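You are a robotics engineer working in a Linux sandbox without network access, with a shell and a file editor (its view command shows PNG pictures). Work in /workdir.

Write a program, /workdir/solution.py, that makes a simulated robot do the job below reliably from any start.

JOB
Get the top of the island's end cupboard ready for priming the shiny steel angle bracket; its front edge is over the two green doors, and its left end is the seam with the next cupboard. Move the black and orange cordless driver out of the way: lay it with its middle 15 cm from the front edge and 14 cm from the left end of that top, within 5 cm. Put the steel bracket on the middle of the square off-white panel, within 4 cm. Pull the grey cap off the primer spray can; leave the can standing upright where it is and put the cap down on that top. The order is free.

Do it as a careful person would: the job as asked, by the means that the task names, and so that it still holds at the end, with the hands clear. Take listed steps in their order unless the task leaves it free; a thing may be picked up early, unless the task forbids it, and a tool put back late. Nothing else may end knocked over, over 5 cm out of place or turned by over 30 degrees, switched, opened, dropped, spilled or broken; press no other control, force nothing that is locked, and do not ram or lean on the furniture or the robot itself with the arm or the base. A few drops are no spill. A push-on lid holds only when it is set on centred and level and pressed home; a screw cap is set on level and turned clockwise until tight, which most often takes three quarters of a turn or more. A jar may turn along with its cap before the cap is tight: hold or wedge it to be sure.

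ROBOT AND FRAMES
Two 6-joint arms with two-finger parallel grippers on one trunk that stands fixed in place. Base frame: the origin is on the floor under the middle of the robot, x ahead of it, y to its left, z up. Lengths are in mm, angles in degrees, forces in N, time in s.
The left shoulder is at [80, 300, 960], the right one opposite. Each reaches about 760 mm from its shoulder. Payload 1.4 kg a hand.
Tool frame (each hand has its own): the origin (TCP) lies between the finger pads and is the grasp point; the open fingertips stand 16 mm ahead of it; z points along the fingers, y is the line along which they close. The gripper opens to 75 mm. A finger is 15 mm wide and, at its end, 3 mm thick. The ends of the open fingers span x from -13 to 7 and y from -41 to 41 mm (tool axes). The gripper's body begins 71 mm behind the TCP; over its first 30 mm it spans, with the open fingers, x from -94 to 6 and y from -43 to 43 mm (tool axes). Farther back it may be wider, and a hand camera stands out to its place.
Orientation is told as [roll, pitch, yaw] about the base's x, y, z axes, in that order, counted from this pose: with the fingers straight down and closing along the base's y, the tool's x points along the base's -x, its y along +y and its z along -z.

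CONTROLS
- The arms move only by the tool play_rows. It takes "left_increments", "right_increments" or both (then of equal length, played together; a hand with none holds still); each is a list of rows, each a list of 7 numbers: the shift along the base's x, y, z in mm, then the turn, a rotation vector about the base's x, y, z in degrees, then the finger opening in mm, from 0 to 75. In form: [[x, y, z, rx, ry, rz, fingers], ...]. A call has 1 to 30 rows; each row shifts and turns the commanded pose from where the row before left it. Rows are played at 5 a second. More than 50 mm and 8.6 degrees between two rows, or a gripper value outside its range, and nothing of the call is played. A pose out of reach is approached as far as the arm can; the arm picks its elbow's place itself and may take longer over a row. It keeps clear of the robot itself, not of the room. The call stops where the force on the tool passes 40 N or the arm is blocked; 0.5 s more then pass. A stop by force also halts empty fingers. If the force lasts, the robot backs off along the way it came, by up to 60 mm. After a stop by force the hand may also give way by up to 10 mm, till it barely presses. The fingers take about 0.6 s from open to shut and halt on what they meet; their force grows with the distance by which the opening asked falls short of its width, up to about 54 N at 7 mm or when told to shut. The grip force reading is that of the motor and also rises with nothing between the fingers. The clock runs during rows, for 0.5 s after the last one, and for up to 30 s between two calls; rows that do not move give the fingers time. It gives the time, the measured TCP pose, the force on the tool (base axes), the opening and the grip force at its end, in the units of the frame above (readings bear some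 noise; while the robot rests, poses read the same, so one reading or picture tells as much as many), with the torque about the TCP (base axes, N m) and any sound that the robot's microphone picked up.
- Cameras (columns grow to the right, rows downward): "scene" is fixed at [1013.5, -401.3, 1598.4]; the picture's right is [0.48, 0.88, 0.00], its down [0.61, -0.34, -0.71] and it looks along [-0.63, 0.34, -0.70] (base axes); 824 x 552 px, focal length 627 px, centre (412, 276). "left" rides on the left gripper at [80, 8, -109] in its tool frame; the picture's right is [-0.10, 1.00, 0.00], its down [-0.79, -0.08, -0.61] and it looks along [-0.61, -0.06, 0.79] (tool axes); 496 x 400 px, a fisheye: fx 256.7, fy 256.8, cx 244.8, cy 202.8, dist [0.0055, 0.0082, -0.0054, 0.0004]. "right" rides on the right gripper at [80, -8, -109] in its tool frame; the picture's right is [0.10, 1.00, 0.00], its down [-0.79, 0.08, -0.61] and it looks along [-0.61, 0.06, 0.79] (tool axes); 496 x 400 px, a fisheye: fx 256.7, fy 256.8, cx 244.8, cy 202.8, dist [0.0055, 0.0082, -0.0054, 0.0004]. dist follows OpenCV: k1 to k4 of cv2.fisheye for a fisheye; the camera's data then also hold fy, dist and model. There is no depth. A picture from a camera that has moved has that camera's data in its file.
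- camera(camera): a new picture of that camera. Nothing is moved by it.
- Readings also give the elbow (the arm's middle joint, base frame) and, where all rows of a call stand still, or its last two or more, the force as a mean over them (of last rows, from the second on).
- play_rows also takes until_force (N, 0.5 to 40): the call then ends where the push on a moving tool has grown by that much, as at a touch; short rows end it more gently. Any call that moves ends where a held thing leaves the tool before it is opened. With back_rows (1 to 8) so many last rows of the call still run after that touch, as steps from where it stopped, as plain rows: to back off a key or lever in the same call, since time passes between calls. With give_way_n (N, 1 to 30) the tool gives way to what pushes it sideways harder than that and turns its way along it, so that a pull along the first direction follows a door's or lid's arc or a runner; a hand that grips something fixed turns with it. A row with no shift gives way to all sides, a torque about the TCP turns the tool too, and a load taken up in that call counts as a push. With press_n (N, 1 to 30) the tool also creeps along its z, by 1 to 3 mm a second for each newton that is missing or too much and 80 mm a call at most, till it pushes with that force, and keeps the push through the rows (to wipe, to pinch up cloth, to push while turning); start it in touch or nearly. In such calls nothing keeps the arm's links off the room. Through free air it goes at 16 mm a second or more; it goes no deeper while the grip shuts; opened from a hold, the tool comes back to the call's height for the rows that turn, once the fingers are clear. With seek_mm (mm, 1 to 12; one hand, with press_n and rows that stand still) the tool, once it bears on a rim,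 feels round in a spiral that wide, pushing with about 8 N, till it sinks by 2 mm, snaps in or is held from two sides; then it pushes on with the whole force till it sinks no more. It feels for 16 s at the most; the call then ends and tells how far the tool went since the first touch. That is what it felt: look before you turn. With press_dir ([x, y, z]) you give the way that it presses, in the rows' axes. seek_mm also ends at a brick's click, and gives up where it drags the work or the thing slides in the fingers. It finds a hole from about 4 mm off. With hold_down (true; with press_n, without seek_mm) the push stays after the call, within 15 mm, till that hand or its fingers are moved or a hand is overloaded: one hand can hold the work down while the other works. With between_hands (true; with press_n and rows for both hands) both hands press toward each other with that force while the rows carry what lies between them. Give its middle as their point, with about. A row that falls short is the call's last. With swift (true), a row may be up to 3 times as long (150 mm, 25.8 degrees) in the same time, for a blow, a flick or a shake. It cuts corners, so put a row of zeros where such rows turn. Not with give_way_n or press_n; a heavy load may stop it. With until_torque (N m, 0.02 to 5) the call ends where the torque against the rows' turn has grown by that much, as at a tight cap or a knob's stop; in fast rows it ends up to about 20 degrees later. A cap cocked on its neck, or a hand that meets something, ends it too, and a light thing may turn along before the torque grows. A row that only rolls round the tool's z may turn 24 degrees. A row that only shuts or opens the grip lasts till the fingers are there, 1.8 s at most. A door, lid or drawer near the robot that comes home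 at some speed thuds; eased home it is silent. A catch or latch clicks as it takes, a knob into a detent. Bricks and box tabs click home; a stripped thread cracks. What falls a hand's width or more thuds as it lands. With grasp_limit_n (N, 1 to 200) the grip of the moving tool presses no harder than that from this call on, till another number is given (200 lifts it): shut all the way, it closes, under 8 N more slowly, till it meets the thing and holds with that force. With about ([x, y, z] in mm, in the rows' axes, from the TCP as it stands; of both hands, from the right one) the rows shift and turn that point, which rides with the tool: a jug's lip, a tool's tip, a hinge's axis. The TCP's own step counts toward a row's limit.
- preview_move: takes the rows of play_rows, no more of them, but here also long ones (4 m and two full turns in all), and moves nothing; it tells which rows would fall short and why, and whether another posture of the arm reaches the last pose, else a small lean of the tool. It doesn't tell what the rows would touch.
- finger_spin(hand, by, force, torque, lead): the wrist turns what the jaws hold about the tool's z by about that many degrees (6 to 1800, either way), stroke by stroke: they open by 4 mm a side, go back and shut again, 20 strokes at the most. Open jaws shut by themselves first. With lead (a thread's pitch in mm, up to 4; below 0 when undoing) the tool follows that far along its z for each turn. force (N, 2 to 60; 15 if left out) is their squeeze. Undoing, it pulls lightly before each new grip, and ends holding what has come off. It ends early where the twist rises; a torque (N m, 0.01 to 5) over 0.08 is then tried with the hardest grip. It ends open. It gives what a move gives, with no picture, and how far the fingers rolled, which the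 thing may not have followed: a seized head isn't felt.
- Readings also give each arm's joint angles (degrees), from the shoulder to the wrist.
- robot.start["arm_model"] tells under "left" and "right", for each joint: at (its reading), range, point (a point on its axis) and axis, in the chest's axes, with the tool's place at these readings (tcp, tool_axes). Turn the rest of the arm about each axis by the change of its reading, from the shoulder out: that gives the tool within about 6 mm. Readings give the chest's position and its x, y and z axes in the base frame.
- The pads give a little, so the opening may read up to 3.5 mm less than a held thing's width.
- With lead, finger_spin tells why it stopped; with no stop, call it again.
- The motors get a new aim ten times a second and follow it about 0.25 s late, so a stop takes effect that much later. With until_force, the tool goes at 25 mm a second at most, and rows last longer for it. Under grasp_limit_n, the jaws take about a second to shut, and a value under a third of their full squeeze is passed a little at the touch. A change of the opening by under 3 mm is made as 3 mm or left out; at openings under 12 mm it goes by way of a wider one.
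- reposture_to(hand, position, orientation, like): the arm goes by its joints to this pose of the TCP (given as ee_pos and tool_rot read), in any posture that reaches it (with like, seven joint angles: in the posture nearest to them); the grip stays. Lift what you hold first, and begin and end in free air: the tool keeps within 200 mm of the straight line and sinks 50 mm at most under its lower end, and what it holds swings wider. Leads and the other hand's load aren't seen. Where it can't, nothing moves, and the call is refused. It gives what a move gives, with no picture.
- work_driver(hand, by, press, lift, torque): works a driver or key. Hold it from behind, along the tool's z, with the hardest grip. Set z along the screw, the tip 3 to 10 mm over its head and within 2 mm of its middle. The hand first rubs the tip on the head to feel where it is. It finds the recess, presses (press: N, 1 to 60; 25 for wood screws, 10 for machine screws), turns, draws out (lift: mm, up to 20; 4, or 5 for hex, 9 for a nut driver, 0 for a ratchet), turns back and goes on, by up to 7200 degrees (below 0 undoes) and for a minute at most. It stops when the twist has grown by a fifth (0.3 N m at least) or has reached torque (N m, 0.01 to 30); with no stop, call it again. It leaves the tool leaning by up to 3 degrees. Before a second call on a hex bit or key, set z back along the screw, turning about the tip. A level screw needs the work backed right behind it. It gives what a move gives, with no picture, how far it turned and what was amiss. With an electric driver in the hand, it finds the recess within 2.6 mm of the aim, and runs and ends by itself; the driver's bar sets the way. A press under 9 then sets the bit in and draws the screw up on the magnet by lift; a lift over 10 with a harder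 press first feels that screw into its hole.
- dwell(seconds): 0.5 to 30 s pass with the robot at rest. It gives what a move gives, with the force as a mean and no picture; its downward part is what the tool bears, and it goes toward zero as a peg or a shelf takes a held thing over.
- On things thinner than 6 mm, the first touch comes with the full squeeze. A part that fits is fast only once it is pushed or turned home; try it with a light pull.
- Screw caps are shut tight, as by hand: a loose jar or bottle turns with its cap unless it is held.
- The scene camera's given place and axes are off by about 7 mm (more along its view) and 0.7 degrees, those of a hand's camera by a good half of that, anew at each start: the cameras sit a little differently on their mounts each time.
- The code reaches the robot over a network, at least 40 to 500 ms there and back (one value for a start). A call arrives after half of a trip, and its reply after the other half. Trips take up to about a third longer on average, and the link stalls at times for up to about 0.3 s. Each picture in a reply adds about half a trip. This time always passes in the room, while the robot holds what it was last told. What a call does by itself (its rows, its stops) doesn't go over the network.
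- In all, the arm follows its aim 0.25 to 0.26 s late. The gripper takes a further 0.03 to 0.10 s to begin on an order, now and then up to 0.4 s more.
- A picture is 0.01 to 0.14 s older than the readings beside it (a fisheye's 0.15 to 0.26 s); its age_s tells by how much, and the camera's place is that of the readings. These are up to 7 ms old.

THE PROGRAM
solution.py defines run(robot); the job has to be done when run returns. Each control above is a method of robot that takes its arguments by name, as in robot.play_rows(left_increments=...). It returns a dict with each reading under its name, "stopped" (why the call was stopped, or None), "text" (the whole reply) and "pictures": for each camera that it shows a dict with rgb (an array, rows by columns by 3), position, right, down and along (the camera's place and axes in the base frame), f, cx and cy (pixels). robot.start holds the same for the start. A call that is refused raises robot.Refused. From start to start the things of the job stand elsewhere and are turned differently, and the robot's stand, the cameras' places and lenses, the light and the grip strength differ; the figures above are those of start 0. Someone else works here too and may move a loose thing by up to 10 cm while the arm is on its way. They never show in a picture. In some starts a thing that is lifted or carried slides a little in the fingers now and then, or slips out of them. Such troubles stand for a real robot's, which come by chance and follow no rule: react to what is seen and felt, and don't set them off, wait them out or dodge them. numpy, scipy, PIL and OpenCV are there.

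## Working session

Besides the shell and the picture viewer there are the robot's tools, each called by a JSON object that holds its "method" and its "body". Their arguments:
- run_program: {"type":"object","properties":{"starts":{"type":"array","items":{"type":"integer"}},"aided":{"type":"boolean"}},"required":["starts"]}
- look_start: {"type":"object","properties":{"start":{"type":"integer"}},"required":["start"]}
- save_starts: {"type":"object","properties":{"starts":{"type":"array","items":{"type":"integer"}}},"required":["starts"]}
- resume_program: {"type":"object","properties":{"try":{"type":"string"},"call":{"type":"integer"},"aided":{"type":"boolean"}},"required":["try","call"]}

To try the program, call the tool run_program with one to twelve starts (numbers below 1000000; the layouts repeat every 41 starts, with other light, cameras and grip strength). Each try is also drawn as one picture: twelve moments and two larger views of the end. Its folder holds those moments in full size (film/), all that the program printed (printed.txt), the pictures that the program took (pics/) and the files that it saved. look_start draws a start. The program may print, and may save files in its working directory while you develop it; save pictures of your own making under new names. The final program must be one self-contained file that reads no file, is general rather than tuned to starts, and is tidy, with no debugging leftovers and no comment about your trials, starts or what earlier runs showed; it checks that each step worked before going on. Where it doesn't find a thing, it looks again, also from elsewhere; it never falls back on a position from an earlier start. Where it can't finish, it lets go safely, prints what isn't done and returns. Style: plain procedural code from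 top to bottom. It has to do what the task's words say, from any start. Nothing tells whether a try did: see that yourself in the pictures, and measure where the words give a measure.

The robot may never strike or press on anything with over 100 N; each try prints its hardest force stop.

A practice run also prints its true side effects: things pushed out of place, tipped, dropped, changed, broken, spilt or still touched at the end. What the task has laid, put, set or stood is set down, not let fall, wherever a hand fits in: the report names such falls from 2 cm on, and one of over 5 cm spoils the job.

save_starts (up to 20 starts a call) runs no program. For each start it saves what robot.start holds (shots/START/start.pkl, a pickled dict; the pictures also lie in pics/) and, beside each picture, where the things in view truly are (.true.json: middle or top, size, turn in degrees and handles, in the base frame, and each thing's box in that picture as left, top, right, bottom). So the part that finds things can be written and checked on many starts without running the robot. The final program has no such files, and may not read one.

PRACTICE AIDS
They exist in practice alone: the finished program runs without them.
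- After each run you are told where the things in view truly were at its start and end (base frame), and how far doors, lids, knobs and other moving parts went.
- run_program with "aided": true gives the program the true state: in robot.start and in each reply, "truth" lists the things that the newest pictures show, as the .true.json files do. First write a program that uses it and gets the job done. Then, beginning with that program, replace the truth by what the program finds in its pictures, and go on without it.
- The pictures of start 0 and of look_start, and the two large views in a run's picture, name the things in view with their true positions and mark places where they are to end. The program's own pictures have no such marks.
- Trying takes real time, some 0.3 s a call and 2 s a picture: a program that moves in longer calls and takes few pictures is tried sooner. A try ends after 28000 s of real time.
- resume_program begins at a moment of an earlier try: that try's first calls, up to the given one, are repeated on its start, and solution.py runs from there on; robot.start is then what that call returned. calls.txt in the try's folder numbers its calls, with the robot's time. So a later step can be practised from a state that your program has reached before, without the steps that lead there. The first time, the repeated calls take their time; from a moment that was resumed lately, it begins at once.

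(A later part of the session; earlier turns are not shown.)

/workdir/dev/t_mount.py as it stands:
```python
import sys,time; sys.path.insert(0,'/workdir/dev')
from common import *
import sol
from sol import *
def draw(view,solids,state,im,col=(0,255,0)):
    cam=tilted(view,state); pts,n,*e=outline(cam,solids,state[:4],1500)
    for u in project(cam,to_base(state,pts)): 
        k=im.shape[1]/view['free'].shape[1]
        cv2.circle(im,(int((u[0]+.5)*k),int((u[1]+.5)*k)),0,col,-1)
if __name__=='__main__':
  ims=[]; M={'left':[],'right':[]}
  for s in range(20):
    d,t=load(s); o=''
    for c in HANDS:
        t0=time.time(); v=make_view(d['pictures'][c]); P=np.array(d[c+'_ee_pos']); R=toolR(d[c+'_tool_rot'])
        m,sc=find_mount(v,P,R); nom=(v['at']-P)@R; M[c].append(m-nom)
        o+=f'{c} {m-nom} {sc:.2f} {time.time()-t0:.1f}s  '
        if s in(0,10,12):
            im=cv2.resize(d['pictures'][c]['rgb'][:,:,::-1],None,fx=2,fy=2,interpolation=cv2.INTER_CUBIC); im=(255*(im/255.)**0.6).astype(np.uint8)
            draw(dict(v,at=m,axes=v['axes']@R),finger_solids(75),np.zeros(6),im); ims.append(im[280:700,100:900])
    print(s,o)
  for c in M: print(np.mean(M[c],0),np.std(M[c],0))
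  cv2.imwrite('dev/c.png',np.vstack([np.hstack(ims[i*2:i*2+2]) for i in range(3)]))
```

```bash
cd /workdir && cat src/g_handle.py
```

```text
# ---------------------------------------------------------------- taking and laying

LIFT, STANDOFFS = 36, (105, 62, 34)
NO_LOAD = np.zeros((0, 4))
# For each thing: the opening to come with, its width in the grip, its weight, and its middle.
OPENING = {"driver": 75, "bracket": 50, "cap": 75, "can": 75}
WIDTH = {"driver": 42, "bracket": 3, "cap": 65, "can": 65}
WEIGHT = {"driver": 14, "bracket": 2.5, "cap": 0}
MIDDLE = {"driver": (10, 14, 0), "bracket": (0, 0, 0), "cap": (0, 0, 0)}
# The poses of a hand on a thing, in the thing's frame: the driver by its handle, clear of
# the trigger, the bracket by one upright, the cap from above.
GRIPS = {"driver": grid([-2.5], [34], [31], [-90, 90], range(-16, 17, 4), [68, 75, 82]),
         "bracket": grid([-58.5, 58.5], [0], [32, 41], [-90, 90], [0], [50, 60, 70, 80]),
         "cap": grid([0], [0], [29], range(-90, 91, 15), [0], [40, 55, 70])}


def hand_pose(places, grips):
    """The hand's poses for grips on a thing at the given places."""
    position = (spin(places[..., 3]) @ grips[..., :3, None])[..., 0] + places[..., :3]
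    angles = grips[..., 3:] + places[..., 3:] * (1, 0, 0)
    return np.concatenate([position, wrap(angles)], -1)


def grip_of(place, pose):
    return np.r_[to_local(place, pose[:3]), wrap(pose[3] - place[3]), pose[4:]]


def place_under(pose, grip):
    """The place on the top right below a thing that is held with the grip."""
    yaw = pose[3] - grip[3]
    return np.r_[(pose[:3] - spin(yaw) @ grip[:3])[:2], TOP_Z, yaw]


def load_balls(name, grip):
    """The balls of a held thing, in the tool frame."""
    balls = thing_balls(name)
    return np.c_[(balls[:, :3] - grip[:3]) @ axes_of(grip), balls[:, 3]]


def reaching_cost(job, hand, name, poses):
    """How crowded it is for a hand that comes to a thing along its fingers."""
    balls = hand_balls(OPENING[name])
    return sum(crowding(gaps(job, hand, backed(poses, standoff), balls, name)) for standoff in (0, 50, STANDOFFS[0]))


def best_goal(job, hand, name, grip, yaw, spots):
    """The best place for a held thing, and its cost. Each spot is x, y, z and a cost of its own."""
    job = dict(job, things={other: place for other, place in job["things"].items() if other != name})
    turns = np.repeat(np.arange(-120, 121, 15), len(spots))
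    spots = np.resize(spots, (len(turns), 4))
    places = np.c_[spots[:, :3] - spin(yaw + turns) @ MIDDLE[name], yaw + turns]
    poses, balls = hand_pose(places, grip), hand_balls(OPENING[name])
    costs = spots[:, 3] + (0.02 + 0.02 * WEIGHT[name]) * np.abs(turns)
    costs += crowding(gaps(job, hand, raised(poses, 12), np.vstack([balls, load_balls(name, grip)])))
    for some in (poses, raised(poses, LIFT), backed(poses, 80)):
        costs += crowding(gaps(job, hand, some, balls))
    return places[costs.argmin()], costs.min()


def reach_for(job, hand, name, grip):
    """Brings the open hand round a thing in stages, each aimed by a look with its own camera."""
    state = np.r_[job["things"][name], 0, 0]
    job["opening"][hand] = OPENING[name]
    travel(job, hand, raised(backed(hand_pose(state[:4], grip), STANDOFFS[0]), 12))
    slack = np.array([8, 8, 7, 4, 3, 3])
    for standoff in (*STANDOFFS[1:], 0):
        if moved := moved_things(job):
            raise RuntimeError("no longer at its place: " + ", ".join(moved))
        view = take_view(job, hand)
        for other in set(job["things"]) & set(TALL) - {name}:
            hide(view, SHAPES[other], job["things"][other], 5)
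        seen, score = aim(view, name, state, slack)
        if score < 0.8 * FOUND or (np.abs(seen - state) > 3.5 * slack).any():
            raise RuntimeError(f"the {hand} hand does not see the {name} where it should be")
        state, slack, job["near"][hand] = seen, np.array([4, 4, 3, 2, 1.2, 1.2]), True
        pose = backed(hand_pose(state[:4], grip), standoff)
        pose = pose_from(pose[:3], turn_matrix([-state[4], -state[5], 0]) @ axes_of(pose))
        go_straight(job, hand, pose, 6 if standoff == STANDOFFS[1] else 4, 8)


def has_hold(job, hand, name):
    return max(1, WIDTH[name] - 9) < job["now"][hand + "_width"] < WIDTH[name] + 9


def check_hold(job, hand, name):
    if not has_hold(job, hand, name):
        raise RuntimeError(f"the {name} is not properly in the {hand} hand")


def take(job, hand, name, grip):
    reach_for(job, hand, name, grip)
    job["gripped"][hand] = name
    set_fingers(job, hand, 0)
    check_hold(job, hand, name)


def take_up(job, hand, name, grip):
    """Notes that a thing now goes with the hand."""
    job["gripped"][hand], job["grips"][hand], job["load"][hand] = name, grip, load_balls(name, grip)
    job["things"].pop(name, None)


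def bear(job, hand, at, start, end):
    """Changes the lifting force that a hand puts on a point."""
    steps = np.linspace(start, end, int(abs(end - start) / 1.5) + 2)
    play(job, {hand: np.array([pushing(hand, pose_of(job, hand), lift, at) for lift in steps])})


def lower_to_rest(job, hand):
    """Lowers a held thing until the hand stops following, and takes the pressure off again."""
    start, asked, lag = pose_of(job, hand), 0, 0
    while asked < 300 and lag < 10:
        glide(job, hand, [start, raised(start, -7)], 4)
        asked += 7
        lag = asked - (start[2] - pose_of(job, hand)[2])
    glide(job, hand, [start, raised(start, lag - 1)], 4)


def let_go(job, hand):
    """Sets down what the hand carries, opens it and draws it back."""
    name, grip = job["gripped"].pop(hand, None), job["grips"].pop(hand, None)
    if grip is not None:
        job["load"][hand] = NO_LOAD
        job["things"].setdefault(name, place_under(pose_of(job, hand), grip))
        if job["now"][hand + "_width"] > 1:
            lower_to_rest(job, hand)
            bear(job, hand, to_base(place_under(pose_of(job, hand), grip), MIDDLE[name]), WEIGHT[name], 0)
    if job["opening"][hand] == 0:
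        set_fingers(job, hand, OPENING.get(name, 75))
    if job["near"].pop(hand, False):
        pose = pose_of(job, hand)
        glide(job, hand, [pose, backed(pose, 30), raised(backed(pose, 85), 12)], 10)


def lay(job, hand, find_spots):
    """Carries the held thing to the best of the spots, makes sure that nothing has changed, and sets it down."""
    name, grip = job["gripped"][hand], job["grips"][hand]
    for _ in range(4):
        goal = best_goal(job, hand, name, grip, place_under(pose_of(job, hand), grip)[3], find_spots(job))[0]
        travel(job, hand, raised(hand_pose(goal, grip), LIFT), 8, 12)
        check_hold(job, hand, name)
        moved = moved_things(job)
        if not moved:
            glide(job, hand, [pose_of(job, hand), raised(hand_pose(goal, grip), 12)], 6)
            job["things"][name] = goal
            return let_go(job, hand)
        if survey(job, "scene", moved):
            break
    raise RuntimeError("no longer at its place: " + ", ".join(moved))


def carry(job, name, find_spots):
    """Picks a thing up with the hand and grip that suit best, and lays it on the best of the spots."""
    place, grips, spots, plans = job["things"][name], GRIPS[name], find_spots(job), []
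    for hand in HANDS:
        costs = reaching_cost(job, hand, name, hand_pose(place, grips)) + 4 * np.abs(grips[:, 4]) + 5 * grips[:, 2]
        for i in np.argsort(costs)[:4 if len(spots) > 1 else 16]:
            plans.append((costs[i] + best_goal(job, hand, name, grips[i], place[3], spots)[1], hand, grips[i]))
    _, hand, grip = min(plans, key=lambda plan: plan[0])
    take(job, hand, name, grip)
    pose = pose_of(job, hand)
    take_up(job, hand, name, grip_of(place, pose))
    bear(job, hand, to_base(place, MIDDLE[name]), 0, WEIGHT[name])
    go_straight(job, hand, raised(pose, LIFT), 10, 8)
    check_hold(job, hand, name)
    lay(job, hand, find_spots)
```

```bash
cd /workdir && cat src/h_job.py; cat dev/tail.py dev/log.sh dev/exp.sh
```

```text
# ---------------------------------------------------------------- the job

DRIVER_GOAL = (150, -140, 0)  # from the top's front left corner
HARDEST_PULL, MOST_ATTEMPTS = 44, 16
# Poses of the left hand, mirrored for the right: out of the scene camera's way, and looking over the top.
PARK = np.array([225, 440, 1060, 30, 0, 65.0])
LOOKOUTS = np.array([[330, 260, 1130, -20, 0, 60], [420, 130, 1140, -50, 0, 55.0]])


def mirrored(hand, pose):
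    return pose * (1, SIDE[hand], 1, SIDE[hand], SIDE[hand], 1)


def driver_spot(job):
    return np.r_[to_base(job["things"]["top"], DRIVER_GOAL), 0][None]


def bracket_spot(job):
    return np.r_[job["things"]["panel"][:3] + PANEL_THICK * UP, 0][None]


def spare_spots(job):
    """Spots on the bare top: off the edges, and out of the way of the things and of the other work."""
    things = job["things"]
    local = grid(range(60, 241, 30), range(-770, -59, 30), [0])
    spots = to_base(things["top"], local)
    costs = 0.6 * np.maximum(np.abs(local[:, 0] - TOP_DEPTH / 2) - 50, 0)
    costs += 0.5 * np.maximum(190 - np.linalg.norm(local - DRIVER_GOAL, axis=1), 0)
    for hand in job["grips"]:
        costs += 0.05 * np.linalg.norm(spots - pose_of(job, hand)[:3], axis=1)
    for name in set(things) & set(TALL + FLAT) - {"cap"}:
        costs += np.maximum(80 - distance_from(name, things[name], spots + 10 * UP), 0)
    return np.c_[spots, costs][np.argsort(costs)[:70]]


def plan_uncapping(job):
    """Which hand holds the can and which pulls the cap, and their grips."""
    can, plans = job["things"]["can"], []
    for holder, puller in (HANDS, HANDS[::-1]):
        holds = backed(grid([0], [0], [100, 108], -SIDE[holder] * np.arange(-20, 121, 10), [0], [7, 12]), 4)
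        pulls = backed(grid([0], [0], [176], -SIDE[puller] * np.arange(-20, 121, 10), [0], range(18, 51, 8)), 1)
        hold_poses, pull_poses = hand_pose(can, holds), hand_pose(can, pulls)
        hold_costs = reaching_cost(job, holder, "can", hold_poses)
        pull_costs = reaching_cost(job, puller, "can", pull_poses) + 2 * np.maximum(42 - pulls[:, 5], 0)
        strained = np.array([pushing(puller, pose, 30, pose[:3]) for pose in pull_poses])
        pull_costs += crowding(5 * posture(puller, strained)[2][:, None])
        coming = arm_balls(puller, np.array([backed(pull_poses, standoff) for standoff in (0, 50)]), hand_balls(75))
        for i in np.argsort(hold_costs)[:40]:
            apart = gap_between(*coming, *arm_balls(holder, hold_poses[i], hand_balls(WIDTH["can"])))
            costs = hold_costs[i] + pull_costs + 2 * crowding(apart.T)
            plans.append((costs.min(), holder, holds[i], puller, pulls[costs.argmin()]))
    return min(plans, key=lambda plan: plan[0])[1:]


def pull_apart(job, holder, puller):
    """Pulls ever harder, with the holder pushing down against it. Returns whether the cap came off."""
    poses = {hand: pose_of(job, hand) for hand in HANDS}
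    axis, shares = job["things"]["can"][:3], {puller: 1, holder: -0.8}
    force, off = 0, False
    while not off and force < HARDEST_PULL:
        play(job, {hand: np.array([pushing(hand, poses[hand], shares[hand] * lift, axis)
                                   for lift in np.linspace(force, force + 3, 5)]) for hand in HANDS})
        force += 3
        rise = {hand: pose_of(job, hand)[2] - poses[hand][2] for hand in HANDS}
        off = rise[puller] - rise[holder] > 22
    steps = np.linspace(force, 0, force + 1)
    play(job, {hand: np.array([pushing(hand, poses[hand], shares[hand] * lift, axis) for lift in steps])
               for hand in ([holder] if off else HANDS)})
    settle(job, holder, poses[holder], 6)
    return off


def uncap(job):
    """One hand holds the can, the other pulls the cap off and stands it on the top."""
    holder, hold, puller, pull = plan_uncapping(job)
    take(job, holder, "can", hold)
    take(job, puller, "can", pull)
    can = job["things"]["can"]
    grip = grip_of(can + (0, 0, CAP_FOOT, 0), pose_of(job, puller))
    if not pull_apart(job, holder, puller):
        raise RuntimeError("the cap does not come off")
    job["things"]["open can"], job["gripped"][holder] = job["things"].pop("can"), "open can"
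    take_up(job, puller, "cap", grip)
    check_hold(job, puller, "cap")
    lay(job, puller, spare_spots)
    travel(job, puller, mirrored(puller, PARK))
    let_go(job, holder)


def free_hands(job):
    """Puts aside what is still being carried, and lets go with both hands."""
    for hand in list(job["grips"]):
        if has_hold(job, hand, job["gripped"][hand]):
            try:
                lay(job, hand, spare_spots)
            except RuntimeError as trouble:
                print(trouble)
    for hand in sorted(HANDS, key=lambda hand: -pose_of(job, hand)[2]):
        let_go(job, hand)


def park(job):
    for hand in HANDS:
        if np.linalg.norm((pose_of(job, hand) - mirrored(hand, PARK)) * TURN_WORTH) > 30:
            travel(job, hand, mirrored(hand, PARK), 20)


def look_for_all(job):
    """Finds every thing afresh, from other places too if need be. Returns those not seen."""
    names = ["driver", "panel", "bracket"] + (["open can", "cap"] if "open can" in job["things"] else ["can"])
    missing = survey(job, "scene", names)
    for pose, hand in itertools.product(LOOKOUTS, HANDS):
        if missing:
            travel(job, hand, mirrored(hand, pose))
            missing = survey(job, hand, missing)
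            park(job)
    return missing


def work_left(job, missing):
    """The parts of the job that are not seen to be done."""
    things = {name: place for name, place in job["things"].items() if name not in missing}
    done = {"driver": False, "cap": False, "bracket": False}
    if "driver" in things:
        miss = to_base(things["driver"], MIDDLE["driver"]) - to_base(things["top"], DRIVER_GOAL)
        done["driver"] = np.linalg.norm(miss) < 22
    if "cap" in things and "open can" in things:
        done["cap"] = things["cap"][2] == TOP_Z
    if "bracket" in things and "panel" in things:
        done["bracket"] = np.linalg.norm(things["bracket"][:3] - things["panel"][:3] - PANEL_THICK * UP) < 22
    return [part for part in done if not done[part]]


def do_part(job, part, missing):
    things = job["things"]
    needs = {"driver": {"driver"}, "cap": {"can", "open can", "cap"}, "bracket": {"bracket", "panel"}}[part]
    if needs & set(missing):
        raise RuntimeError("not found: " + ", ".join(missing))
    if part == "cap" and "can" in things:
        uncap(job)
    else:
        carry(job, part, {"driver": driver_spot, "cap": spare_spots, "bracket": bracket_spot}[part])


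def get_bearings(job):
    """Checks the cameras against the robot's own parts and finds the top."""
    pictures = job["robot"].start["pictures"]
    for hand in HANDS:
        job["mounts"][hand] = find_hand_mount(make_view(pictures[hand]), pose_of(job, hand))[0]
    view = take_view(job, "scene")
    job["mounts"]["scene"] = find_scene_mount(view)[0]
    job["things"]["top"] = find_top(take_view(job, "scene"))[0]


def run(robot):
    job = {"robot": robot, "now": robot.start, "mounts": {"scene": {}}, "things": {"trunk": np.zeros(4)},
           "opening": dict.fromkeys(HANDS, 75), "load": dict.fromkeys(HANDS, NO_LOAD),
           "gripped": {}, "grips": {}, "near": {}, "random": np.random.default_rng(0)}
    get_bearings(job)
    survey(job, "scene", ["can", "driver", "panel", "bracket"])
    failures = {"driver": 0, "cap": 0, "bracket": 0}
    left, part = list(failures), "driver"
    for attempt in range(MOST_ATTEMPTS + 4):
        try:
            free_hands(job)
            park(job)
            missing = look_for_all(job)
            left = work_left(job, missing)
            if attempt >= MOST_ATTEMPTS or all(failures[part] >= 5 for part in left):
                break
            part = min(left, key=lambda part: failures[part] // 2)
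            do_part(job, part, missing)
        except (RuntimeError, robot.Refused) as trouble:
            print(f"{part}: {trouble}")
            failures[part] += 1
    print("not done: " + ", ".join(left) if left else "all done")


# ---- development logging
import pickle as _pk, time as _tm, traceback as _tb
np.set_printoptions(precision=1, suppress=True, linewidth=200)
_T0 = _tm.process_time(); _N = [0]; _JOB = [None]
def _wrap(name, after):
    f = globals()[name]
    def g(*a, **k):
        try: r = f(*a, **k)
        except RuntimeError as e:
            print("   !", name, e); raise
        after(r, *a, **k); return r
    globals()[name] = g
def _clk(job): return "[%5.1f|%3.0f]" % (job["now"]["clock"], _tm.process_time() - _T0)
def _play(r, job, paths):
    now = job["now"]
    ex = [l for l in now["text"].split("\n") if l and not l.startswith(("left_", "right_", "chest", "clock", "left joints", "right joints"))]
    for h, p in paths.items():
        print(_clk(job), "  ", h[0], len(p) - 1, pose_of(job, h), "miss", pose_of(job, h) - p[-1], "F", np.array(now.get(h + "_mean force", now[h + "_wrist_force"])), "w", now[h + "_width"], ex or "")
_wrap("play", _play)
def _view(v, job, camera):
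    _JOB[0] = job; _N[0] += 1
    if _N[0] == 3: _pk.dump(job["mounts"], open("mounts.pkl", "wb"))
    with open("views.pkl", "ab") as f: _pk.dump((_N[0], camera, {k: x for k, x in job["now"].items() if k not in ("pictures", "text")}, dict(job["things"]), dict(job["load"])), f)
_wrap("take_view", _view)
def _loc(r, view, name, centre, shifts, yaws, tilt=(0, 0)):
    if len(shifts) < 400 and r[1] < 0.66: print("      low scene look", _N[0], name, r[0], "%.2f" % r[1])
_wrap("locate", _loc)
_wrap("survey", lambda r, job, camera, names: print(_clk(job), "survey", _N[0], camera, {n: p.round(0).tolist() for n, p in job["things"].items() if n != "trunk"}, "missing", r))
def _route(r, job, hand, goal):
    g = gaps(job, hand, between(r, 25), balls_of(job, hand)).min(0)
    print(_clk(job), "route", hand, r[1], r[2], r[3], {n: int(x) for n, x in zip(["reach", "arm", *job["things"]], g) if x < 30})
_wrap("plan_route", _route)
_wrap("plan_uncapping", lambda r, job: print(_clk(job), "plan", *r))
for _n in ("find_scene_mount", "find_hand_mount", "find_top"):
    _wrap(_n, lambda r, *a, _n=_n: print(_n, r[0] if _n != "find_scene_mount" else r[0].get("at", 0) - a[0]["at"], "%.2f" % r[1]))
_take = take
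def take(job, hand, name, grip):
    print(_clk(job), "TAKE", hand, name, grip); _take(job, hand, name, grip)
_wrap("best_goal", lambda r, job, hand, name, grip, yaw, spots: hand in job["grips"] and print(_clk(job), "LAY", hand, name, grip, r[0], "%.0f" % r[1]))
_wrap("aim", lambda r, view, name, exp, slack: print("      hand look", _N[0], name, r[0], r[0] - exp, "%.2f" % r[1]))
_wrap("moved_things", lambda r, job: r and print("      MOVED", _N[0], r))
#!/bin/bash
# log.sh run start [from-regex] [lines]
d=$(ls -d /workdir/runs/$(printf %03d $1)_start$2); sed -e 's/  */ /g' -e "s/\['stops so far: [0-9]*'\]//" -e 's/\[ /[/g' $d/printed.txt | if [ -n "$3" ]; then grep -A${4:-30} -m1 -E "$3"; else cat; fi | cut -c1-${W:-230}
#!/bin/bash
cd /workdir; cat dev/sol.py dev/tail.py $1 > solution.py
```

```bash
cd /workdir && cat dev/e1.py; cat dev/t_aim.py; cat dev/replay.py; ls runs; for r in 9 10 11; do ls -d runs/$(printf %03d $r)*; done
```

```text
def run(robot):
    job={"robot":robot,"now":robot.start,"opening":{"left":0,"right":0}}
    axis=np.array([522,-49,870.]); log=[]
    p0={h:pose_of(job,h) for h in HANDS}; cur=dict(p0); rng=np.random.default_rng(1)
    def keep(): log.append((dict(cur),{k:v for k,v in job["now"].items() if k not in("pictures","text")}))
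    keep()
    for i,f in enumerate([3,6,9,6,3,0,4,8,8,8,8,4,4,4,0]):
        new={h:pushing(h,p0[h],f*(-1 if h=="left" else 0.8),axis)+(rng.normal(size=6)*[4,4,4,2,2,2] if 6<i<14 else 0) for h in HANDS}
        play(job,{h:np.linspace(cur[h],new[h],4) for h in HANDS}); cur=new; keep()
    _pk.dump(log,open("log.pkl","wb"))
from replay import *
import re
def looks(r,s):
    """groups of (view numbers, name, grip yaw) from the log"""
    out=[]
    for l in open(f'/workdir/runs/{r:03d}_start{s}/printed.txt'):
        if ' TAKE ' in l: out.append([])
        m=re.match(r'\s+hand look (\d+) (\w+)',l)
        if m: out[-1].append((int(m[1]),m[2]))
    return [g for g in out if g]
if __name__=='__main__':
  ims=[]
  for r,s,k in [tuple(map(int,a.split(','))) for a in sys.argv[1:]]:
    V=views(r,s)
    for g in looks(r,s)[:k]:
        exp=None; o=''
        for n,name in g:
            cam,job=V[n]; v=take_view(job,cam); t0=time.time(); p=pose_of(job,cam)
            if exp is None: exp=np.r_[job['things'][name],0,0]; base=exp; slack=np.array([10,10,10,4,4,4.]); tilts=grid((-5,0,5),(-5,0,5)); o=f'{r},{s} {n:2d} {cam[0]} {name:7s} dip {p[5]:2.0f}'
            else: slack=np.array([4,4,4,2,1.2,1.2]); tilts=np.zeros((1,2))
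            st,sc=aim(v,name,job['things'],exp,slack,tilts); d=st-base; R=spin(p[3])
            a=d[:3]@R; t=np.r_[d[4:],0]@R
            o+=' | %5.1f %5.1f %5.1f  y%4.1f r%4.1f p%4.1f %.2f'%(*a,d[3],t[0],t[1],sc)
            if exp is base:
                im=picture(job,v); draw(v,SHAPES[name],st,im); others(job,v,name,base,st,im); ims.append(im[:300]); o+=' %.0fs'%(time.time()-t0)
            exp=st
        print(o)
  ims=(ims+[ims[0]*0]*3)[:min(20,(len(ims)+3)//4*4)]
  cv2.imwrite('dev/c.png',np.vstack([np.hstack(ims[i:i+4]) for i in range(0,len(ims),4)]))
"""Recorded views of a run."""
import sys,time; sys.path.insert(0,'/workdir/dev')
from common import loadpic,glob,pickle,os,json
import numpy as np, cv2, sol
from sol import *
from t_mount import draw
np.set_printoptions(precision=1,suppress=True,linewidth=200)
class Rb:
    def __init__(s,path): s.path=path
    def camera(s,camera): return {'pictures':{camera:loadpic(s.path)}}
def views(run,start):
    d=f'/workdir/runs/{int(run):03d}_start{start}'; out={}
    pics=[p for p in sorted(glob.glob(d+'/pics/*.png')) if not os.path.basename(p).startswith('000')]
    mounts=pickle.load(open(d+'/mounts.pkl','rb')); f=open(d+'/views.pkl','rb')
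    while True:
        try: n,cam,now,things,load=pickle.load(f)
        except EOFError: break
        assert cam in pics[n-1]
        out[n]=(cam,{'robot':Rb(pics[n-1]),'now':now,'things':things,'load':load,'mounts':mounts,'gripped':{},'grips':{}})
    return out
def picture(job,view,shade=True):
    im=loadpic(job['robot'].path)['rgb'][:,:,::-1].copy()
    if shade: im[view['free']<(130 if 'pivot' in view else 800)]//=2
    return im
def others(job,v,name,base,st,im):
    for o in job['things']:
        if o in SHAPES and o not in(name,'trunk'):
            p=job['things'][o]; q=np.r_[to_base(st,to_local(base,p[:3])),p[3]+st[3]-base[3],st[4:]]
            try: draw(v,SHAPES[o],q,im,(0,0,255))
            except Exception as e: pass
002_start1
003_start0
004_start0
005_start0
006_start0
007_start0
008_start1
008_start2
008_start3
008_start4
009_start2
010_start2
011_start2
runs/009_start2
runs/010_start2
runs/011_start2
```

```bash
cd /workdir && cat runs/011*/printed.txt | cut -c1-260 | head -60; cat runs/010*/printed.txt | cut -c1-260 | head -40
```

```text
[143.1|  0]    l 3 [ 510.7  -54.1 1003.   -49.    -0.4   -0.9] miss [ 2.8 -2.  21.4 -0.   0.9 -3. ] F [-3.3  2.7  5.5] w 65.1 
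[143.1|  0]    r 3 [ 522.6  -47.8 1047.8   67.8   -1.9   38.9] miss [ -0.1  -2.3 -12.6  -0.5   1.    1.7] F [3.2 0.3 1.8] w 65.0 
[144.8|  0]    l 3 [ 511.1  -55.1 1002.2  -49.1   -0.4   -1.5] miss [ 7.1 -5.4 43.2 -0.2  1.8 -6.7] F [-2.2  2.   7.1] w 65.1 
[144.8|  0]    r 3 [ 523.2  -48.3 1048.3   67.7   -2.1   38.9] miss [  0.8  -4.8 -25.4  -1.    1.9   3.4] F [-1.3 -1.4 -3.2] w 65.0 
[146.5|  0]    l 3 [ 511.6  -55.4 1001.6  -49.3   -0.6   -2.4] miss [ 12.4  -8.7  64.9  -0.6   2.7 -10.7] F [-2.   1.6  9.3] w 65.1 
[146.5|  0]    r 3 [ 523.6  -49.1 1049.3   67.6   -2.3   38.9] miss [  1.8  -7.4 -37.8  -1.5   2.8   5.1] F [-3.  -1.2 -6.9] w 65.0 
[148.2|  0]    l 3 [ 511.4  -56.1 1002.7  -49.2   -0.6   -2.4] miss [ 7.4 -6.4 43.7 -0.3  1.7 -7.6] F [-2.7  3.1  3.5] w 65.1 
[148.2|  0]    r 3 [ 523.7  -49.1 1048.7   67.6   -2.1   39.1] miss [  1.3  -5.6 -25.   -1.1   1.8   3.6] F [-5.  -2.2 -5.1] w 65.0 
[149.9|  0]    l 3 [ 512.2  -55.3 1004.   -49.2   -0.5   -2.5] miss [ 4.3 -3.2 22.4 -0.2  0.8 -4.5] F [-2.4  1.6  0.9] w 65.1 
[149.9|  0]    r 3 [ 523.9  -49.1 1048.2   67.4   -2.1   39.1] miss [  1.2  -3.6 -12.2  -0.8   0.8   1.9] F [-1.6 -1.8  0.3] w 65.0 
[151.6|  0]    l 3 [ 512.8  -55.9 1005.1  -49.3   -0.3   -2.2] miss [ 1.8 -2.   0.6 -0.3 -0.1 -1.2] F [ 0.3  0.1 -0.3] w 65.1 
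[151.6|  0]    r 3 [ 524.5  -49.6 1047.5   67.1   -1.8   39.1] miss [ 1.9 -2.   0.3 -0.7 -0.   0.2] F [ 4.1 -0.6  4.4] w 65.0 
[153.2|  0]    l 3 [ 512.2  -56.4 1003.6  -49.2   -0.5   -2.1] miss [ 5.5 -5.1 29.6 -0.3  1.  -5.3] F [ 2.  -0.2  3.7] w 65.1 
[153.2|  0]    r 3 [ 524.5  -49.6 1048.3   67.2   -1.8   39. ] miss [  1.9  -4.8 -16.5  -1.2   1.4   2.4] F [3.1 0.1 0.3] w 65.0 
[154.9|  0]    l 3 [ 512.2  -53.4 1001.8  -50.5   -0.5   -1.9] miss [  9.9  -8.9  56.4   0.9   0.7 -10.1] F [-2.7  0.1  5. ] w 65.1 
[154.9|  0]    r 3 [ 523.5  -48.3 1049.    67.8   -1.8   39.5] miss [  3.6  -8.3 -35.1  -1.8   2.8   4. ] F [ -8.4  -3.2 -12.4] w 65.0 
[156.6|  0]    l 3 [ 508.8  -56.7 1002.3  -48.5   -1.7   -3.3] miss [10.8 -8.3 60.1 -1.   1.2 -9.9] F [1.9 0.4 8.1] w 65.1 
[156.6|  0]    r 3 [ 522.5  -48.6 1049.4   68.4   -1.8   40.6] miss [  3.6  -5.3 -33.3   0.    0.3   4.2] F [ -7.7  -2.8 -10.7] w 65.0 
[158.3|  0]    l 3 [ 509.7  -58.  1003.2  -47.4   -2.3   -3.1] miss [ 19.6  -2.7  59.8   2.3   0.2 -10.8] F [2.1 0.1 4.9] w 65.1 
[158.3|  0]    r 3 [ 526.9  -51.4 1049.3   71.8   -1.    40.9] miss [ -3.6  -4.6 -31.8  -1.3   2.4   5.2] F [-10.   -0.7  -9.2] w 65.0 
[160.0|  0]    l 3 [ 509.   -60.  1001.7  -49.2   -0.6   -3.7] miss [10.1 -5.7 56.9 -0.7  4.7 -9.6] F [-4.9  4.1  7. ] w 65.1 
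[160.0|  0]    r 3 [ 522.   -53.4 1049.1   68.4   -2.2   38.4] miss [  0.2  -7.3 -33.1  -0.8   2.4   5.1] F [9.3 1.9 1.6] w 65.0 
[161.7|  0]    l 3 [ 511.6  -56.4 1003.2  -50.2   -0.1   -3.4] miss [ 2.5 -8.6 27.9  0.4 -0.  -5.5] F [-1.9  0.   1.1] w 65.1 
[161.7|  0]    r 3 [ 522.8  -52.3 1048.3   67.8   -2.2   38.6] miss [ -3.4  -3.2 -20.2  -0.6   3.5   2.7] F [-3.  -2.  -3.9] w 65.0 
[163.4|  0]    l 3 [ 512.7  -55.  1003.   -50.6   -0.6   -3.4] miss [ 5.7 -4.8 32.9  0.5  0.6 -5.5] F [-1.  -0.6  4.8] w 65.1 
[163.4|  0]    r 3 [ 524.   -50.  1047.7   67.8   -1.6   39. ] miss [  0.4  -8.2 -10.5  -1.2  -0.8   3. ] F [-9.3 -3.4 -4.7] w 65.0 
[165.1|  0]    l 3 [ 507.9  -55.6 1004.2  -48.8    0.3   -5.1] miss [ 4.4 -7.3 29.1 -1.6  2.6 -5.2] F [ 3.9 -1.5  3.3] w 65.1 
[165.1|  0]    r 3 [ 519.1  -49.9 1049.2   68.    -3.6   37.3] miss [ -3.1  -3.3 -18.7  -0.8   2.8   3.1] F [8.9 1.4 4.5] w 65.0 
[166.8|  0]    l 3 [ 512.3  -55.2 1005.3  -48.9   -0.7   -2.4] miss [ 1.3 -1.3  0.8  0.1 -0.5 -1.4] F [-1.8  1.6  0. ] w 65.0 
[166.8|  0]    r 3 [ 524.1  -48.7 1047.6   67.4   -1.8   38.6] miss [ 1.5 -1.1  0.4 -0.4  0.  -0.3] F [-5.2 -3.2 -0.1] w 65.0 
slow ramp 148.6 [-3.   1.9 -1.   0.3 -0.2 -8. ] asked [ -67.5   42.9 -209.9    3.2   -9.7   31.1] [-4.9, 3.8, 3.1] stopped in row 30 (left hand): the arm was blocked; the commanded pose is now the measured one
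[150.3|  0]    l 3 [ 513.3  -58.7 1004.3  -49.7   -0.4   -1.3] miss [ 2.3 -4.8 -0.2 -0.7 -0.2 -0.4] F [-2.7  2.4 -0. ] w 65.0 ['stops so far: 1']
[151.6|  0]    l 1 [ 513.2  -57.1 1004.6  -49.3   -0.3   -1.1] miss [ 2.2 -3.2  0.1 -0.3 -0.1 -0.1] F [ 6.  -4.3  0.1] w 65.0 ['stops so far: 1']
[152.9|  0]    l 1 [ 511.5  -54.1 1004.6  -48.8   -0.4   -0.8] miss [ 0.5 -0.2  0.1  0.2 -0.2  0.2] F [ 5.9 -3.8  0.1] w 65.0 ['stops so far: 1']
to 12 155.6 [-1.1  0.8 -5.5 -0.1 -0.4 -0.6] asked [-17.4  10.8 -89.7   0.5  -4.   12.3] [-3.9, 2.1, 13.3] None
peak 24 158.2 [-0.1 -2.1 -0.3 -0.3 -0.  -4.3] asked [-17.4  10.8 -89.7   0.5  -4.   12.3] [-0.3, 0.6, 0.5] stopped in row 7 (left hand): the arm was blocked; the commanded pose is now the measured one
[159.7|  0]    l 2 [ 512.2  -56.6 1005.   -49.1   -0.3   -2.1] miss [ 0.7 -2.5  0.4 -0.3  0.1 -1.3] F [ 0.2  0.2 -0.3] w 65.0 ['stops so far: 2']
[160.9|  0]    l 1 [ 511.5  -54.7 1005.   -48.8   -0.4   -1. ] miss [ 0.  -0.6  0.4 -0.  -0.1 -0.2] F [ 1.9 -1.3 -0. ] w 65.0 ['stops so far: 2']
to 12 163.6 [-1.3  0.1 -5.  -0.  -0.5 -0.4] asked [-17.2  10.7 -89.7   0.6  -4.   12.3] [0.1, -1.0, 10.7] None
press 16 168.0 [-0.3 -0.7 -1.  -0.1  0.  -3.7] [0.9, -0.5, 2.7] [0.1, 0.06, -0.02] stopped in row 16 (left hand): the arm was blocked; the commanded pose is now the measured one
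dwell [-0.2 -0.7 -0.9 -0.1  0.  -3.7] [-1.07, 0.62, 0.92]
zero rows [-0.2 -0.7 -0.9 -0.1  0.  -3.7] [-1.05, 0.7, 1.07] None
1 up [-0.4 -1.  -0.8 -0.1  0.  -3.7] [-0.84, 0.88, 0.41] None
```

```bash
cd /workdir && ls runs/010_start2 runs/009_start2; tail -22 runs/010_start2/calls.txt | cut -c1-250; cat runs/009*/printed.txt | cut -c1-260 | head -60; ls dev/*.py -lt | head
```

```text
runs/009_start2:
calls.txt
film
film.png
printed.txt
solution.py

runs/010_start2:
calls.txt
film
film.png
pics
printed.txt
solution.py
54 131.7 s camera
55 132.4 s camera
56 134.8 s play_rows
57 136.3 s play_rows
58 136.5 s camera
59 137.4 s camera
60 140.0 s play_rows
61 141.5 s play_rows
62 148.6 s play_rows
63 150.3 s play_rows
64 151.6 s play_rows
65 152.9 s play_rows
66 155.6 s play_rows
67 158.2 s play_rows
68 159.7 s play_rows
69 160.9 s play_rows
70 163.6 s play_rows
71 168.0 s play_rows
72 168.2 s camera
73 171.0 s dwell
74 172.7 s play_rows
75 174.3 s play_rows
clock: 141.5
left_ee_pos: [511.0, -53.9, 1004.5]
left_tool_rot: [-169.3, -89.0, 120.3]
left_wrist_force: [-2.8, 2.5, 1.8]
left_mean force: [-2.68, 2.08, 1.33]
left_torque: [0.13, 0.07, -0.03]
left_width: 65.1
left_gripper_force: 55.3
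left_joint angles: [33.7, 26.0, 0.0, 115.1, -52.1, 74.7, 0.4]
left_elbow: [172.9, 224.9, 1196.7]
right_ee_pos: [522.6, -47.6, 1047.2]
right_tool_rot: [-2.9, -51.1, 70.1]
right_wrist_force: [-6.3, -2.8, 0.2]
right_mean force: [-3.59, -1.73, 1.52]
right_torque: [0.01, -0.09, 0.06]
right_width: 65.0
right_gripper_force: 54.7
right_joint angles: [20.8, 30.5, 0.0, 60.9, 47.5, 56.2, -34.9]
right_elbow: [204.0, -245.0, 1187.0]
right joints allow a turn about the tool's z of: [150.0, -80.0]
chest position: [0.0, -0.1, 960.1]
chest axes: [[1.0, 0.0, 0.0001], [0.0, 1.0, 0.0], [-0.0001, 0.0, 1.0]]
0 -15 [ 1.4 -1.9 -1.1 -0.2  0.  -1.7] [-3.3, 3.4, 5.3] None
1 -30 [ 2.5 -4.  -1.5 -0.4  0.  -4.1] [-2.0, 3.2, 5.5] None
2 -45 [ 3.3 -4.5 -2.  -0.4  0.1 -6.5] [-3.6, 3.0, 6.2] None
3 -60 [ 3.4 -4.9 -3.1 -0.4  0.2 -8.2] [-5.3, 4.4, 12.9] None
4 -75 [ 3.5 -4.9 -4.6 -0.3  0.2 -8.2] [-12.5, 8.9, 22.6] None
5 -90 [  3.9  -5.7 -11.4  -0.4  -0.1  -7.8] [-18.9, 13.5, 31.3] None
6 -105 [ 3.9 -5.2  0.  -0.6  0.2 -8.5] [0.0, -0.3, 3.7] stopped in row 2 (left hand): the force on the tool passed its limit at 42 N (the readings are from after the stop); the commanded pose is now the measured one
clock: 152.6
left_ee_pos: [514.9, -59.1, 1004.5]
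left_tool_rot: [-179.8, -80.5, 130.2]
left_wrist_force: [0.0, -0.3, 3.7]
left_torque: [0.21, 0.25, -0.11]
left_width: 65.0
left_gripper_force: 55.4
left_joint angles: [33.6, 32.0, 0.0, 116.2, -68.1, 74.3, 2.7]
left_elbow: [193.1, 211.0, 1183.9]
right_ee_pos: [527.7, -53.1, 1048.2]
right_tool_rot: [-4.0, -51.1, 69.6]
right_wrist_force: [0.1, 0.0, 0.5]
right_torque: [-0.03, 0.12, -0.02]
right_width: 65.0
right_gripper_force: 55.3
right_joint angles: [20.3, 30.5, 0.0, 60.8, 47.0, 57.1, -34.6]
right_elbow: [204.1, -247.1, 1187.0]
left joints allow a turn about the tool's z of: [120.0, -110.0]
chest position: [0.0, -0.2, 960.0]
chest axes: [[1.0, -0.0001, 0.0], [0.0001, 1.0, 0.0001], [0.0, -0.0001, 1.0]]
stops so far: 1, the hardest at 42 N
stopped in row 2 (left hand): the force on the tool passed its limit at 42 N (the readings are from after the stop); the commanded pose is now the measured one
press 0 156.3 [  4.4  -3.6   3.4  -0.6   0.2 -12.7] [-16.1, 12.0, 26.5] None ["left joints allow a turn about the tool's z of: [120.0, -110.0]", 'stops so far: 1, the hardest at 42 N']
press 1 160.0 [  4.7  -3.2   7.2  -0.7   0.4 -15.1] [-17.9, 13.1, 28.2] None ["left joints allow a turn about the tool's z of: [110.0, -110.0]", 'stops so far: 1, the hardest at 42 N']
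press 2 163.7 [  4.7  -2.7   9.2  -0.6   0.5 -16.4] [-17.7, 13.3, 27.9] None ["left joints allow a turn about the tool's z of: [110.0, -110.0]", 'stops so far: 1, the hardest at 42 N']
press 3 167.4 [  4.9  -2.4  10.3  -0.7   0.5 -17.2] [-18.1, 14.0, 28.9] None ["left joints allow a turn about the tool's z of: [100.0, -110.0]", 'stops so far: 1, the hardest at 42 N']
clock: 169.1
left_ee_pos: [515.9, -56.2, 1015.1]
left_tool_rot: [179.1, -71.6, 131.2]
left_wrist_force: [-17.6, 14.1, 28.4]
left_mean force: [-17.98, 14.27, 28.41]
-rw-r--r-- 1 agent agent  1349 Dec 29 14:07 dev/t_x.py
-rw-r--r-- 1 agent agent  1477 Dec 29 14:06 dev/t_aim.py
-rw-r--r-- 1 agent agent 59524 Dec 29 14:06 dev/soldbg.py
-rw-r--r-- 1 agent agent 56878 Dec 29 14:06 dev/sol.py
-rw-r--r-- 1 agent agent  1390 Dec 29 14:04 dev/replay.py
-rw-r--r-- 1 agent agent   893 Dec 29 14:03 dev/t_k.py
-rw-r--r-- 1 agent agent   649 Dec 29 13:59 dev/e1.py
-rw-r--r-- 1 agent agent  1068 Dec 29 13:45 dev/t_block.py
-rw-r--r-- 1 agent agent  2646 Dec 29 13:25 dev/tail.py
-rw-r--r-- 1 agent agent  2628 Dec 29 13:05 dev/dry.py
```

```bash
cd /workdir && cat dev/t_block.py; cat dev/t_k.py; tail -30 runs/010_start2/solution.py
```

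```text
import re,sys; sys.path.insert(0,'/workdir/dev')
import numpy as np, inspect, sol
from sol import *
np.set_printoptions(precision=1,suppress=True,linewidth=200)
src=inspect.getsource(posture).replace('def posture','def angles_of').replace('    spare = np.minimum(angles','    return angles\n    spare = np.minimum(angles'); exec(src)
for s in (1,2,3,4):
    L=open(f'/workdir/runs/008_start{s}/printed.txt').read().split('\n')
    for i,l in enumerate(L):
        stop='! play' in l; pop='heard: pop' in l and ' l 4 ' in l
        if stop or pop:
            for k in ((i-2,i-1) if stop else (i,i+1)):
                m=re.findall(r'\[([^\]]*)\]',L[k]); h='left' if ' l 4 ' in L[k] else 'right'
                p=np.array(m[1].split(),float); miss=np.array(m[2].split(),float)
                if miss[2]<0 and not stop: continue
                n=round(abs(miss[2])/16.5); a=angles_of(h,p)
                print(s,'STOP' if stop else 'pop ',h,'holder' if miss[2]>0 else 'puller','now',a,'ok',angles_of(h,p-miss)-a,'next',angles_of(h,p-miss*(n+1)/n)-a if stop else '')
import re,sys,pickle; sys.path.insert(0,'/workdir/dev')
import numpy as np, inspect, sol
from sol import *
np.set_printoptions(precision=2,suppress=True,linewidth=200)
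src=inspect.getsource(posture).replace('def posture','def angles_of').replace('    spare = np.minimum(angles','    return angles\n    spare = np.minimum(angles'); exec(src)
log=pickle.load(open('runs/011_start2/log.pkl','rb'))
for h in HANDS:
    E=[];T=[]
    for cur,now in log:
        p=pose_of({'now':now},h); pts,ax,_=posture(h,p)
        F=np.array(now[h+'_mean force']); M=np.array(now[h+'_torque'])
        T.append(-(np.cross(ax,(p[:3]-pts)/1000)@F+ax@M)); E.append(np.radians(angles_of(h,cur[h])-angles_of(h,p)))
    E=np.array(E);T=np.array(T)
    print(h,[ (round(np.polyfit(E[:,j],T[:,j],1)[0],1),round(np.corrcoef(E[:,j],T[:,j])[0,1],2)) for j in range(6)])
    print(np.c_[np.degrees(E[:,1:5]),T[:,1:5]][:7])
def take(job, hand, name, grip):
    print(_clk(job), "TAKE", hand, name, grip); _take(job, hand, name, grip)
_wrap("best_goal", lambda r, job, hand, name, grip, yaw, spots: hand in job["grips"] and print(_clk(job), "LAY", hand, name, grip, r[0], "%.0f" % r[1]))
_wrap("aim", lambda r, view, name, exp, slack: print("      hand look", _N[0], name, r[0], r[0] - exp, "%.2f" % r[1]))
_wrap("moved_things", lambda r, job: r and print("      MOVED", _N[0], r))
def run(robot):
    job={"robot":robot,"now":robot.start,"opening":{"left":0,"right":0}}
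    axis=np.array([522,-49,870.]); H="left"
    def go(forces,tag,p0,**k):
        rows=rows_along(np.array([pushing(H,p0,-f,axis) for f in forces]),0)[:-2]
        r=robot.play_rows(left_increments=rows,**k); job["now"]=r
        print(tag,r["clock"],pose_of(job,H)-p0,"asked",pushing(H,p0,-forces[-1],axis)-p0,r["left_wrist_force"],r["stopped"]); return r["stopped"]
    p0=pose_of(job,H)
    go(np.linspace(0,30,31),"slow ramp",p0)
    go_straight(job,H,p0,3); p0=pose_of(job,H)
    if not go(np.linspace(0,12,11),"to 12",p0):
        if not go(np.r_[12,16,20,24,24,20,16,12],"peak 24",p0):
            if not go(np.r_[12,16,20,24,24,24,24,24,24,24,24,24,24,24],"stay 24",p0): go(np.linspace(24,0,12),"back",p0)
    go_straight(job,H,p0,3); p0=pose_of(job,H)
    go(np.linspace(0,12,11),"to 12",p0)
    f0=12
    for f in (16,20,24,28):
        poses=np.array([pushing(H,p0,-x,axis) for x in np.r_[np.linspace(f0,f,11),[f]*4]]); poses[:,2]=poses[0,2]; f0=f
        r=robot.play_rows(left_increments=rows_along(poses,0),press_n=f,press_dir=[0,0,-1],hold_down=True); job["now"]=r
        print("press",f,r["clock"],pose_of(job,H)-p0,r["left_wrist_force"],r["left_torque"],r["stopped"])
        if r["stopped"]: break
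    r=robot.camera(camera="scene")
    r=robot.dwell(seconds=2); job["now"]=r; print("dwell",pose_of(job,H)-p0,r["left_mean force"])
    r=robot.play_rows(left_increments=[[0,0,0,0,0,0,0]]*5); job["now"]=r; print("zero rows",pose_of(job,H)-p0,r["left_mean force"],r["stopped"])
    r=robot.play_rows(left_increments=[[0,0,1,0,0,0,0]]+[[0,0,0,0,0,0,0]]*4); job["now"]=r; print("1 up",pose_of(job,H)-p0,r["left_mean force"],r["stopped"])
```

```bash
cd /workdir && python3 dev/t_k.py; python3 dev/t_block.py; grep -n "STIFF" runs/011_start2/solution.py runs/008_start2/solution.py
```

```text
left [(np.float64(70.0), np.float64(0.78)), (np.float64(78.8), np.float64(0.97)), (np.float64(68.4), np.float64(0.92)), (np.float64(9.3), np.float64(0.75)), (np.float64(2.0), np.float64(0.21)), (np.float64(9.0), np.float64(0.97))]
[[ 0.    0.    0.    0.    0.75 -0.2   0.05  0.14]
 [ 1.04  0.84  1.26 -0.04  2.83  1.18  0.75  0.13]
 [ 1.67  1.71  3.56  0.02  3.57  2.04  1.09 -0.03]
 [ 2.22  2.43  6.42  0.31  4.86  3.13  1.7   0.08]
 [ 1.15  1.59  5.13  0.08  2.2   0.84  0.77  0.07]
 [ 0.08  0.77  3.86  0.24  0.85  0.08  0.36  0.16]
 [-0.98  0.27  1.95  0.35  0.2   0.27  0.3   0.01]]
right [(np.float64(100.3), np.float64(0.46)), (np.float64(74.7), np.float64(0.58)), (np.float64(120.3), np.float64(0.86)), (np.float64(-30.4), np.float64(-0.36)), (np.float64(5.3), np.float64(0.39)), (np.float64(6.3), np.float64(0.43))]
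[[ 0.    0.    0.    0.    1.2   0.09 -0.5  -0.24]
 [-0.79 -0.61 -0.43  0.82  0.53  0.99  0.71  0.14]
 [-1.66 -1.15 -0.85  1.64 -1.33 -1.29 -0.59  0.13]
 [-2.5  -1.55 -1.47  2.59 -2.9  -2.72 -1.21  0.2 ]
 [-1.78 -0.76 -1.21  1.88 -1.94 -2.49 -1.55 -0.01]
 [-0.92 -0.25 -0.64  1.19  0.29 -0.22 -0.4  -0.1 ]
 [-0.17  0.4  -0.16  0.47  1.71  1.94  1.07  0.16]]
1 STOP left puller now [-21.   47.   48.2  25.1 -55.8  30.4] ok [ 0.  -7.  -3.  -8.2 -8.  -3.4] next [ 0.1 -7.  -4.9 -9.4 -9.3 -4.6]
1 STOP right holder now [ 20.1  31.1 102.6 -33.5  29.3  -9. ] ok [-0.1  4.1  3.3 10.  -2.7 -1.9] next [-0.2  5.4  3.2 11.8 -3.  -2.2]
2 STOP left holder now [-33.9  28.5 116.  -58.4 -15.7  -2.6] ok [ 0.2  3.2  3.7 11.1  0.5  1.1] next [ 0.2  4.3  3.6 13.   0.5  1.2]
2 STOP right puller now [ 20.7  30.1  59.9  49.2  33.  -35.8] ok [ 0.1 -6.1 -3.7 -4.7  6.8  1. ] next [ 0.1 -6.5 -5.1 -5.4  8.1  1.4]
2 STOP left holder now [-35.6  29.1 114.  -55.3 -13.4  -2. ] ok [ 0.3  3.6  3.5 10.5  0.2  0.4] next [ 0.3  4.8  3.5 12.3  0.1  0.5]
2 STOP right puller now [ 19.2  29.4  60.7  50.3  35.1 -38.8] ok [ 0.2 -5.6 -4.5 -3.8  6.7  1. ] next [ 0.2 -6.  -6.  -4.4  8.   1.3]
2 STOP left holder now [-32.4  31.1 109.9 -51.6 -28.5  -0.4] ok [ 0.1  4.2  4.  12.4  1.1  1. ] next [ 0.2  5.5  3.8 14.3  1.   1.2]
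2 STOP right puller now [ 17.9  28.2  62.   51.   35.7 -40.6] ok [ 0.1 -6.5 -5.1 -4.3  8.3  1.1] next [ 0.1 -6.9 -6.9 -4.9  9.9  1.5]
2 STOP left holder now [-33.3  32.  108.2 -51.6 -28.3  -0.7] ok [ 0.2  4.5  3.9 12.3  0.6  1.2] next [ 0.3  5.7  3.7 14.2  0.4  1.4]
2 STOP right puller now [ 16.6  28.6  62.2  52.4  37.4 -42.5] ok [ 0.1 -6.9 -4.1 -5.1  8.8  2.1] next [ 0.1 -7.3 -5.6 -6.  10.4  2.7]
3 STOP left holder now [-30.2  30.4 112.3 -51.3   1.5  -0.9] ok [ 0.2  3.3  2.7  9.2 -0.   0.5] next [ 0.2  4.4  2.6 11.1  0.   0.6]
3 STOP right puller now [ 18.8  41.2  57.7  22.4  56.2 -27.9] ok [-0.1 -5.8 -2.8 -5.5  6.3  2. ] next [-0.1 -6.1 -4.1 -6.5  7.5  2.7]
4 STOP left holder now [-36.8  38.5  95.8 -41.4 -23.    3.1] ok [0.3 3.6 3.2 8.5 0.4 1.2] next [ 0.3  4.7  3.1 10.1  0.3  1.5]
4 STOP right puller now [  8.4  25.2  71.2  44.6  48.8 -43.8] ok [ 0.3 -5.  -2.8 -3.8  7.4  1.3] next [ 0.3 -5.5 -3.8 -4.8  9.   1.8]
4 STOP left holder now [-37.1  40.2  93.4 -41.2 -23.4   3.3] ok [0.2 3.7 3.3 8.4 0.3 1. ] next [ 0.3  4.8  3.2 10.   0.2  1.2]
4 STOP right puller now [  7.3  25.9  70.   46.6  48.7 -45.4] ok [ 0.3 -5.  -2.7 -3.9  7.6  1.7] next [ 0.3 -5.6 -3.6 -4.9  9.3  2.4]
4 pop  left holder now [-29.6  61.6  51.1 -11.2 -70.6  13.7] ok [0.1 5.8 4.5 7.6 3.9 2.9] next 
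runs/011_start2/solution.py:500:JOINT_STIFFNESS = np.array([80, 80, 80, 40, 10, 10])  # N m per radian
runs/011_start2/solution.py:551:    angles = np.degrees(np.cross(axes, at - points) @ UP * lift / 1000 / JOINT_STIFFNESS)
runs/008_start2/solution.py:500:JOINT_STIFFNESS = np.array([80, 80, 80, 40, 10, 10])  # N m per radian
runs/008_start2/solution.py:551:    angles = np.degrees(np.cross(axes, at - points) @ UP * lift / 1000 / JOINT_STIFFNESS)
```

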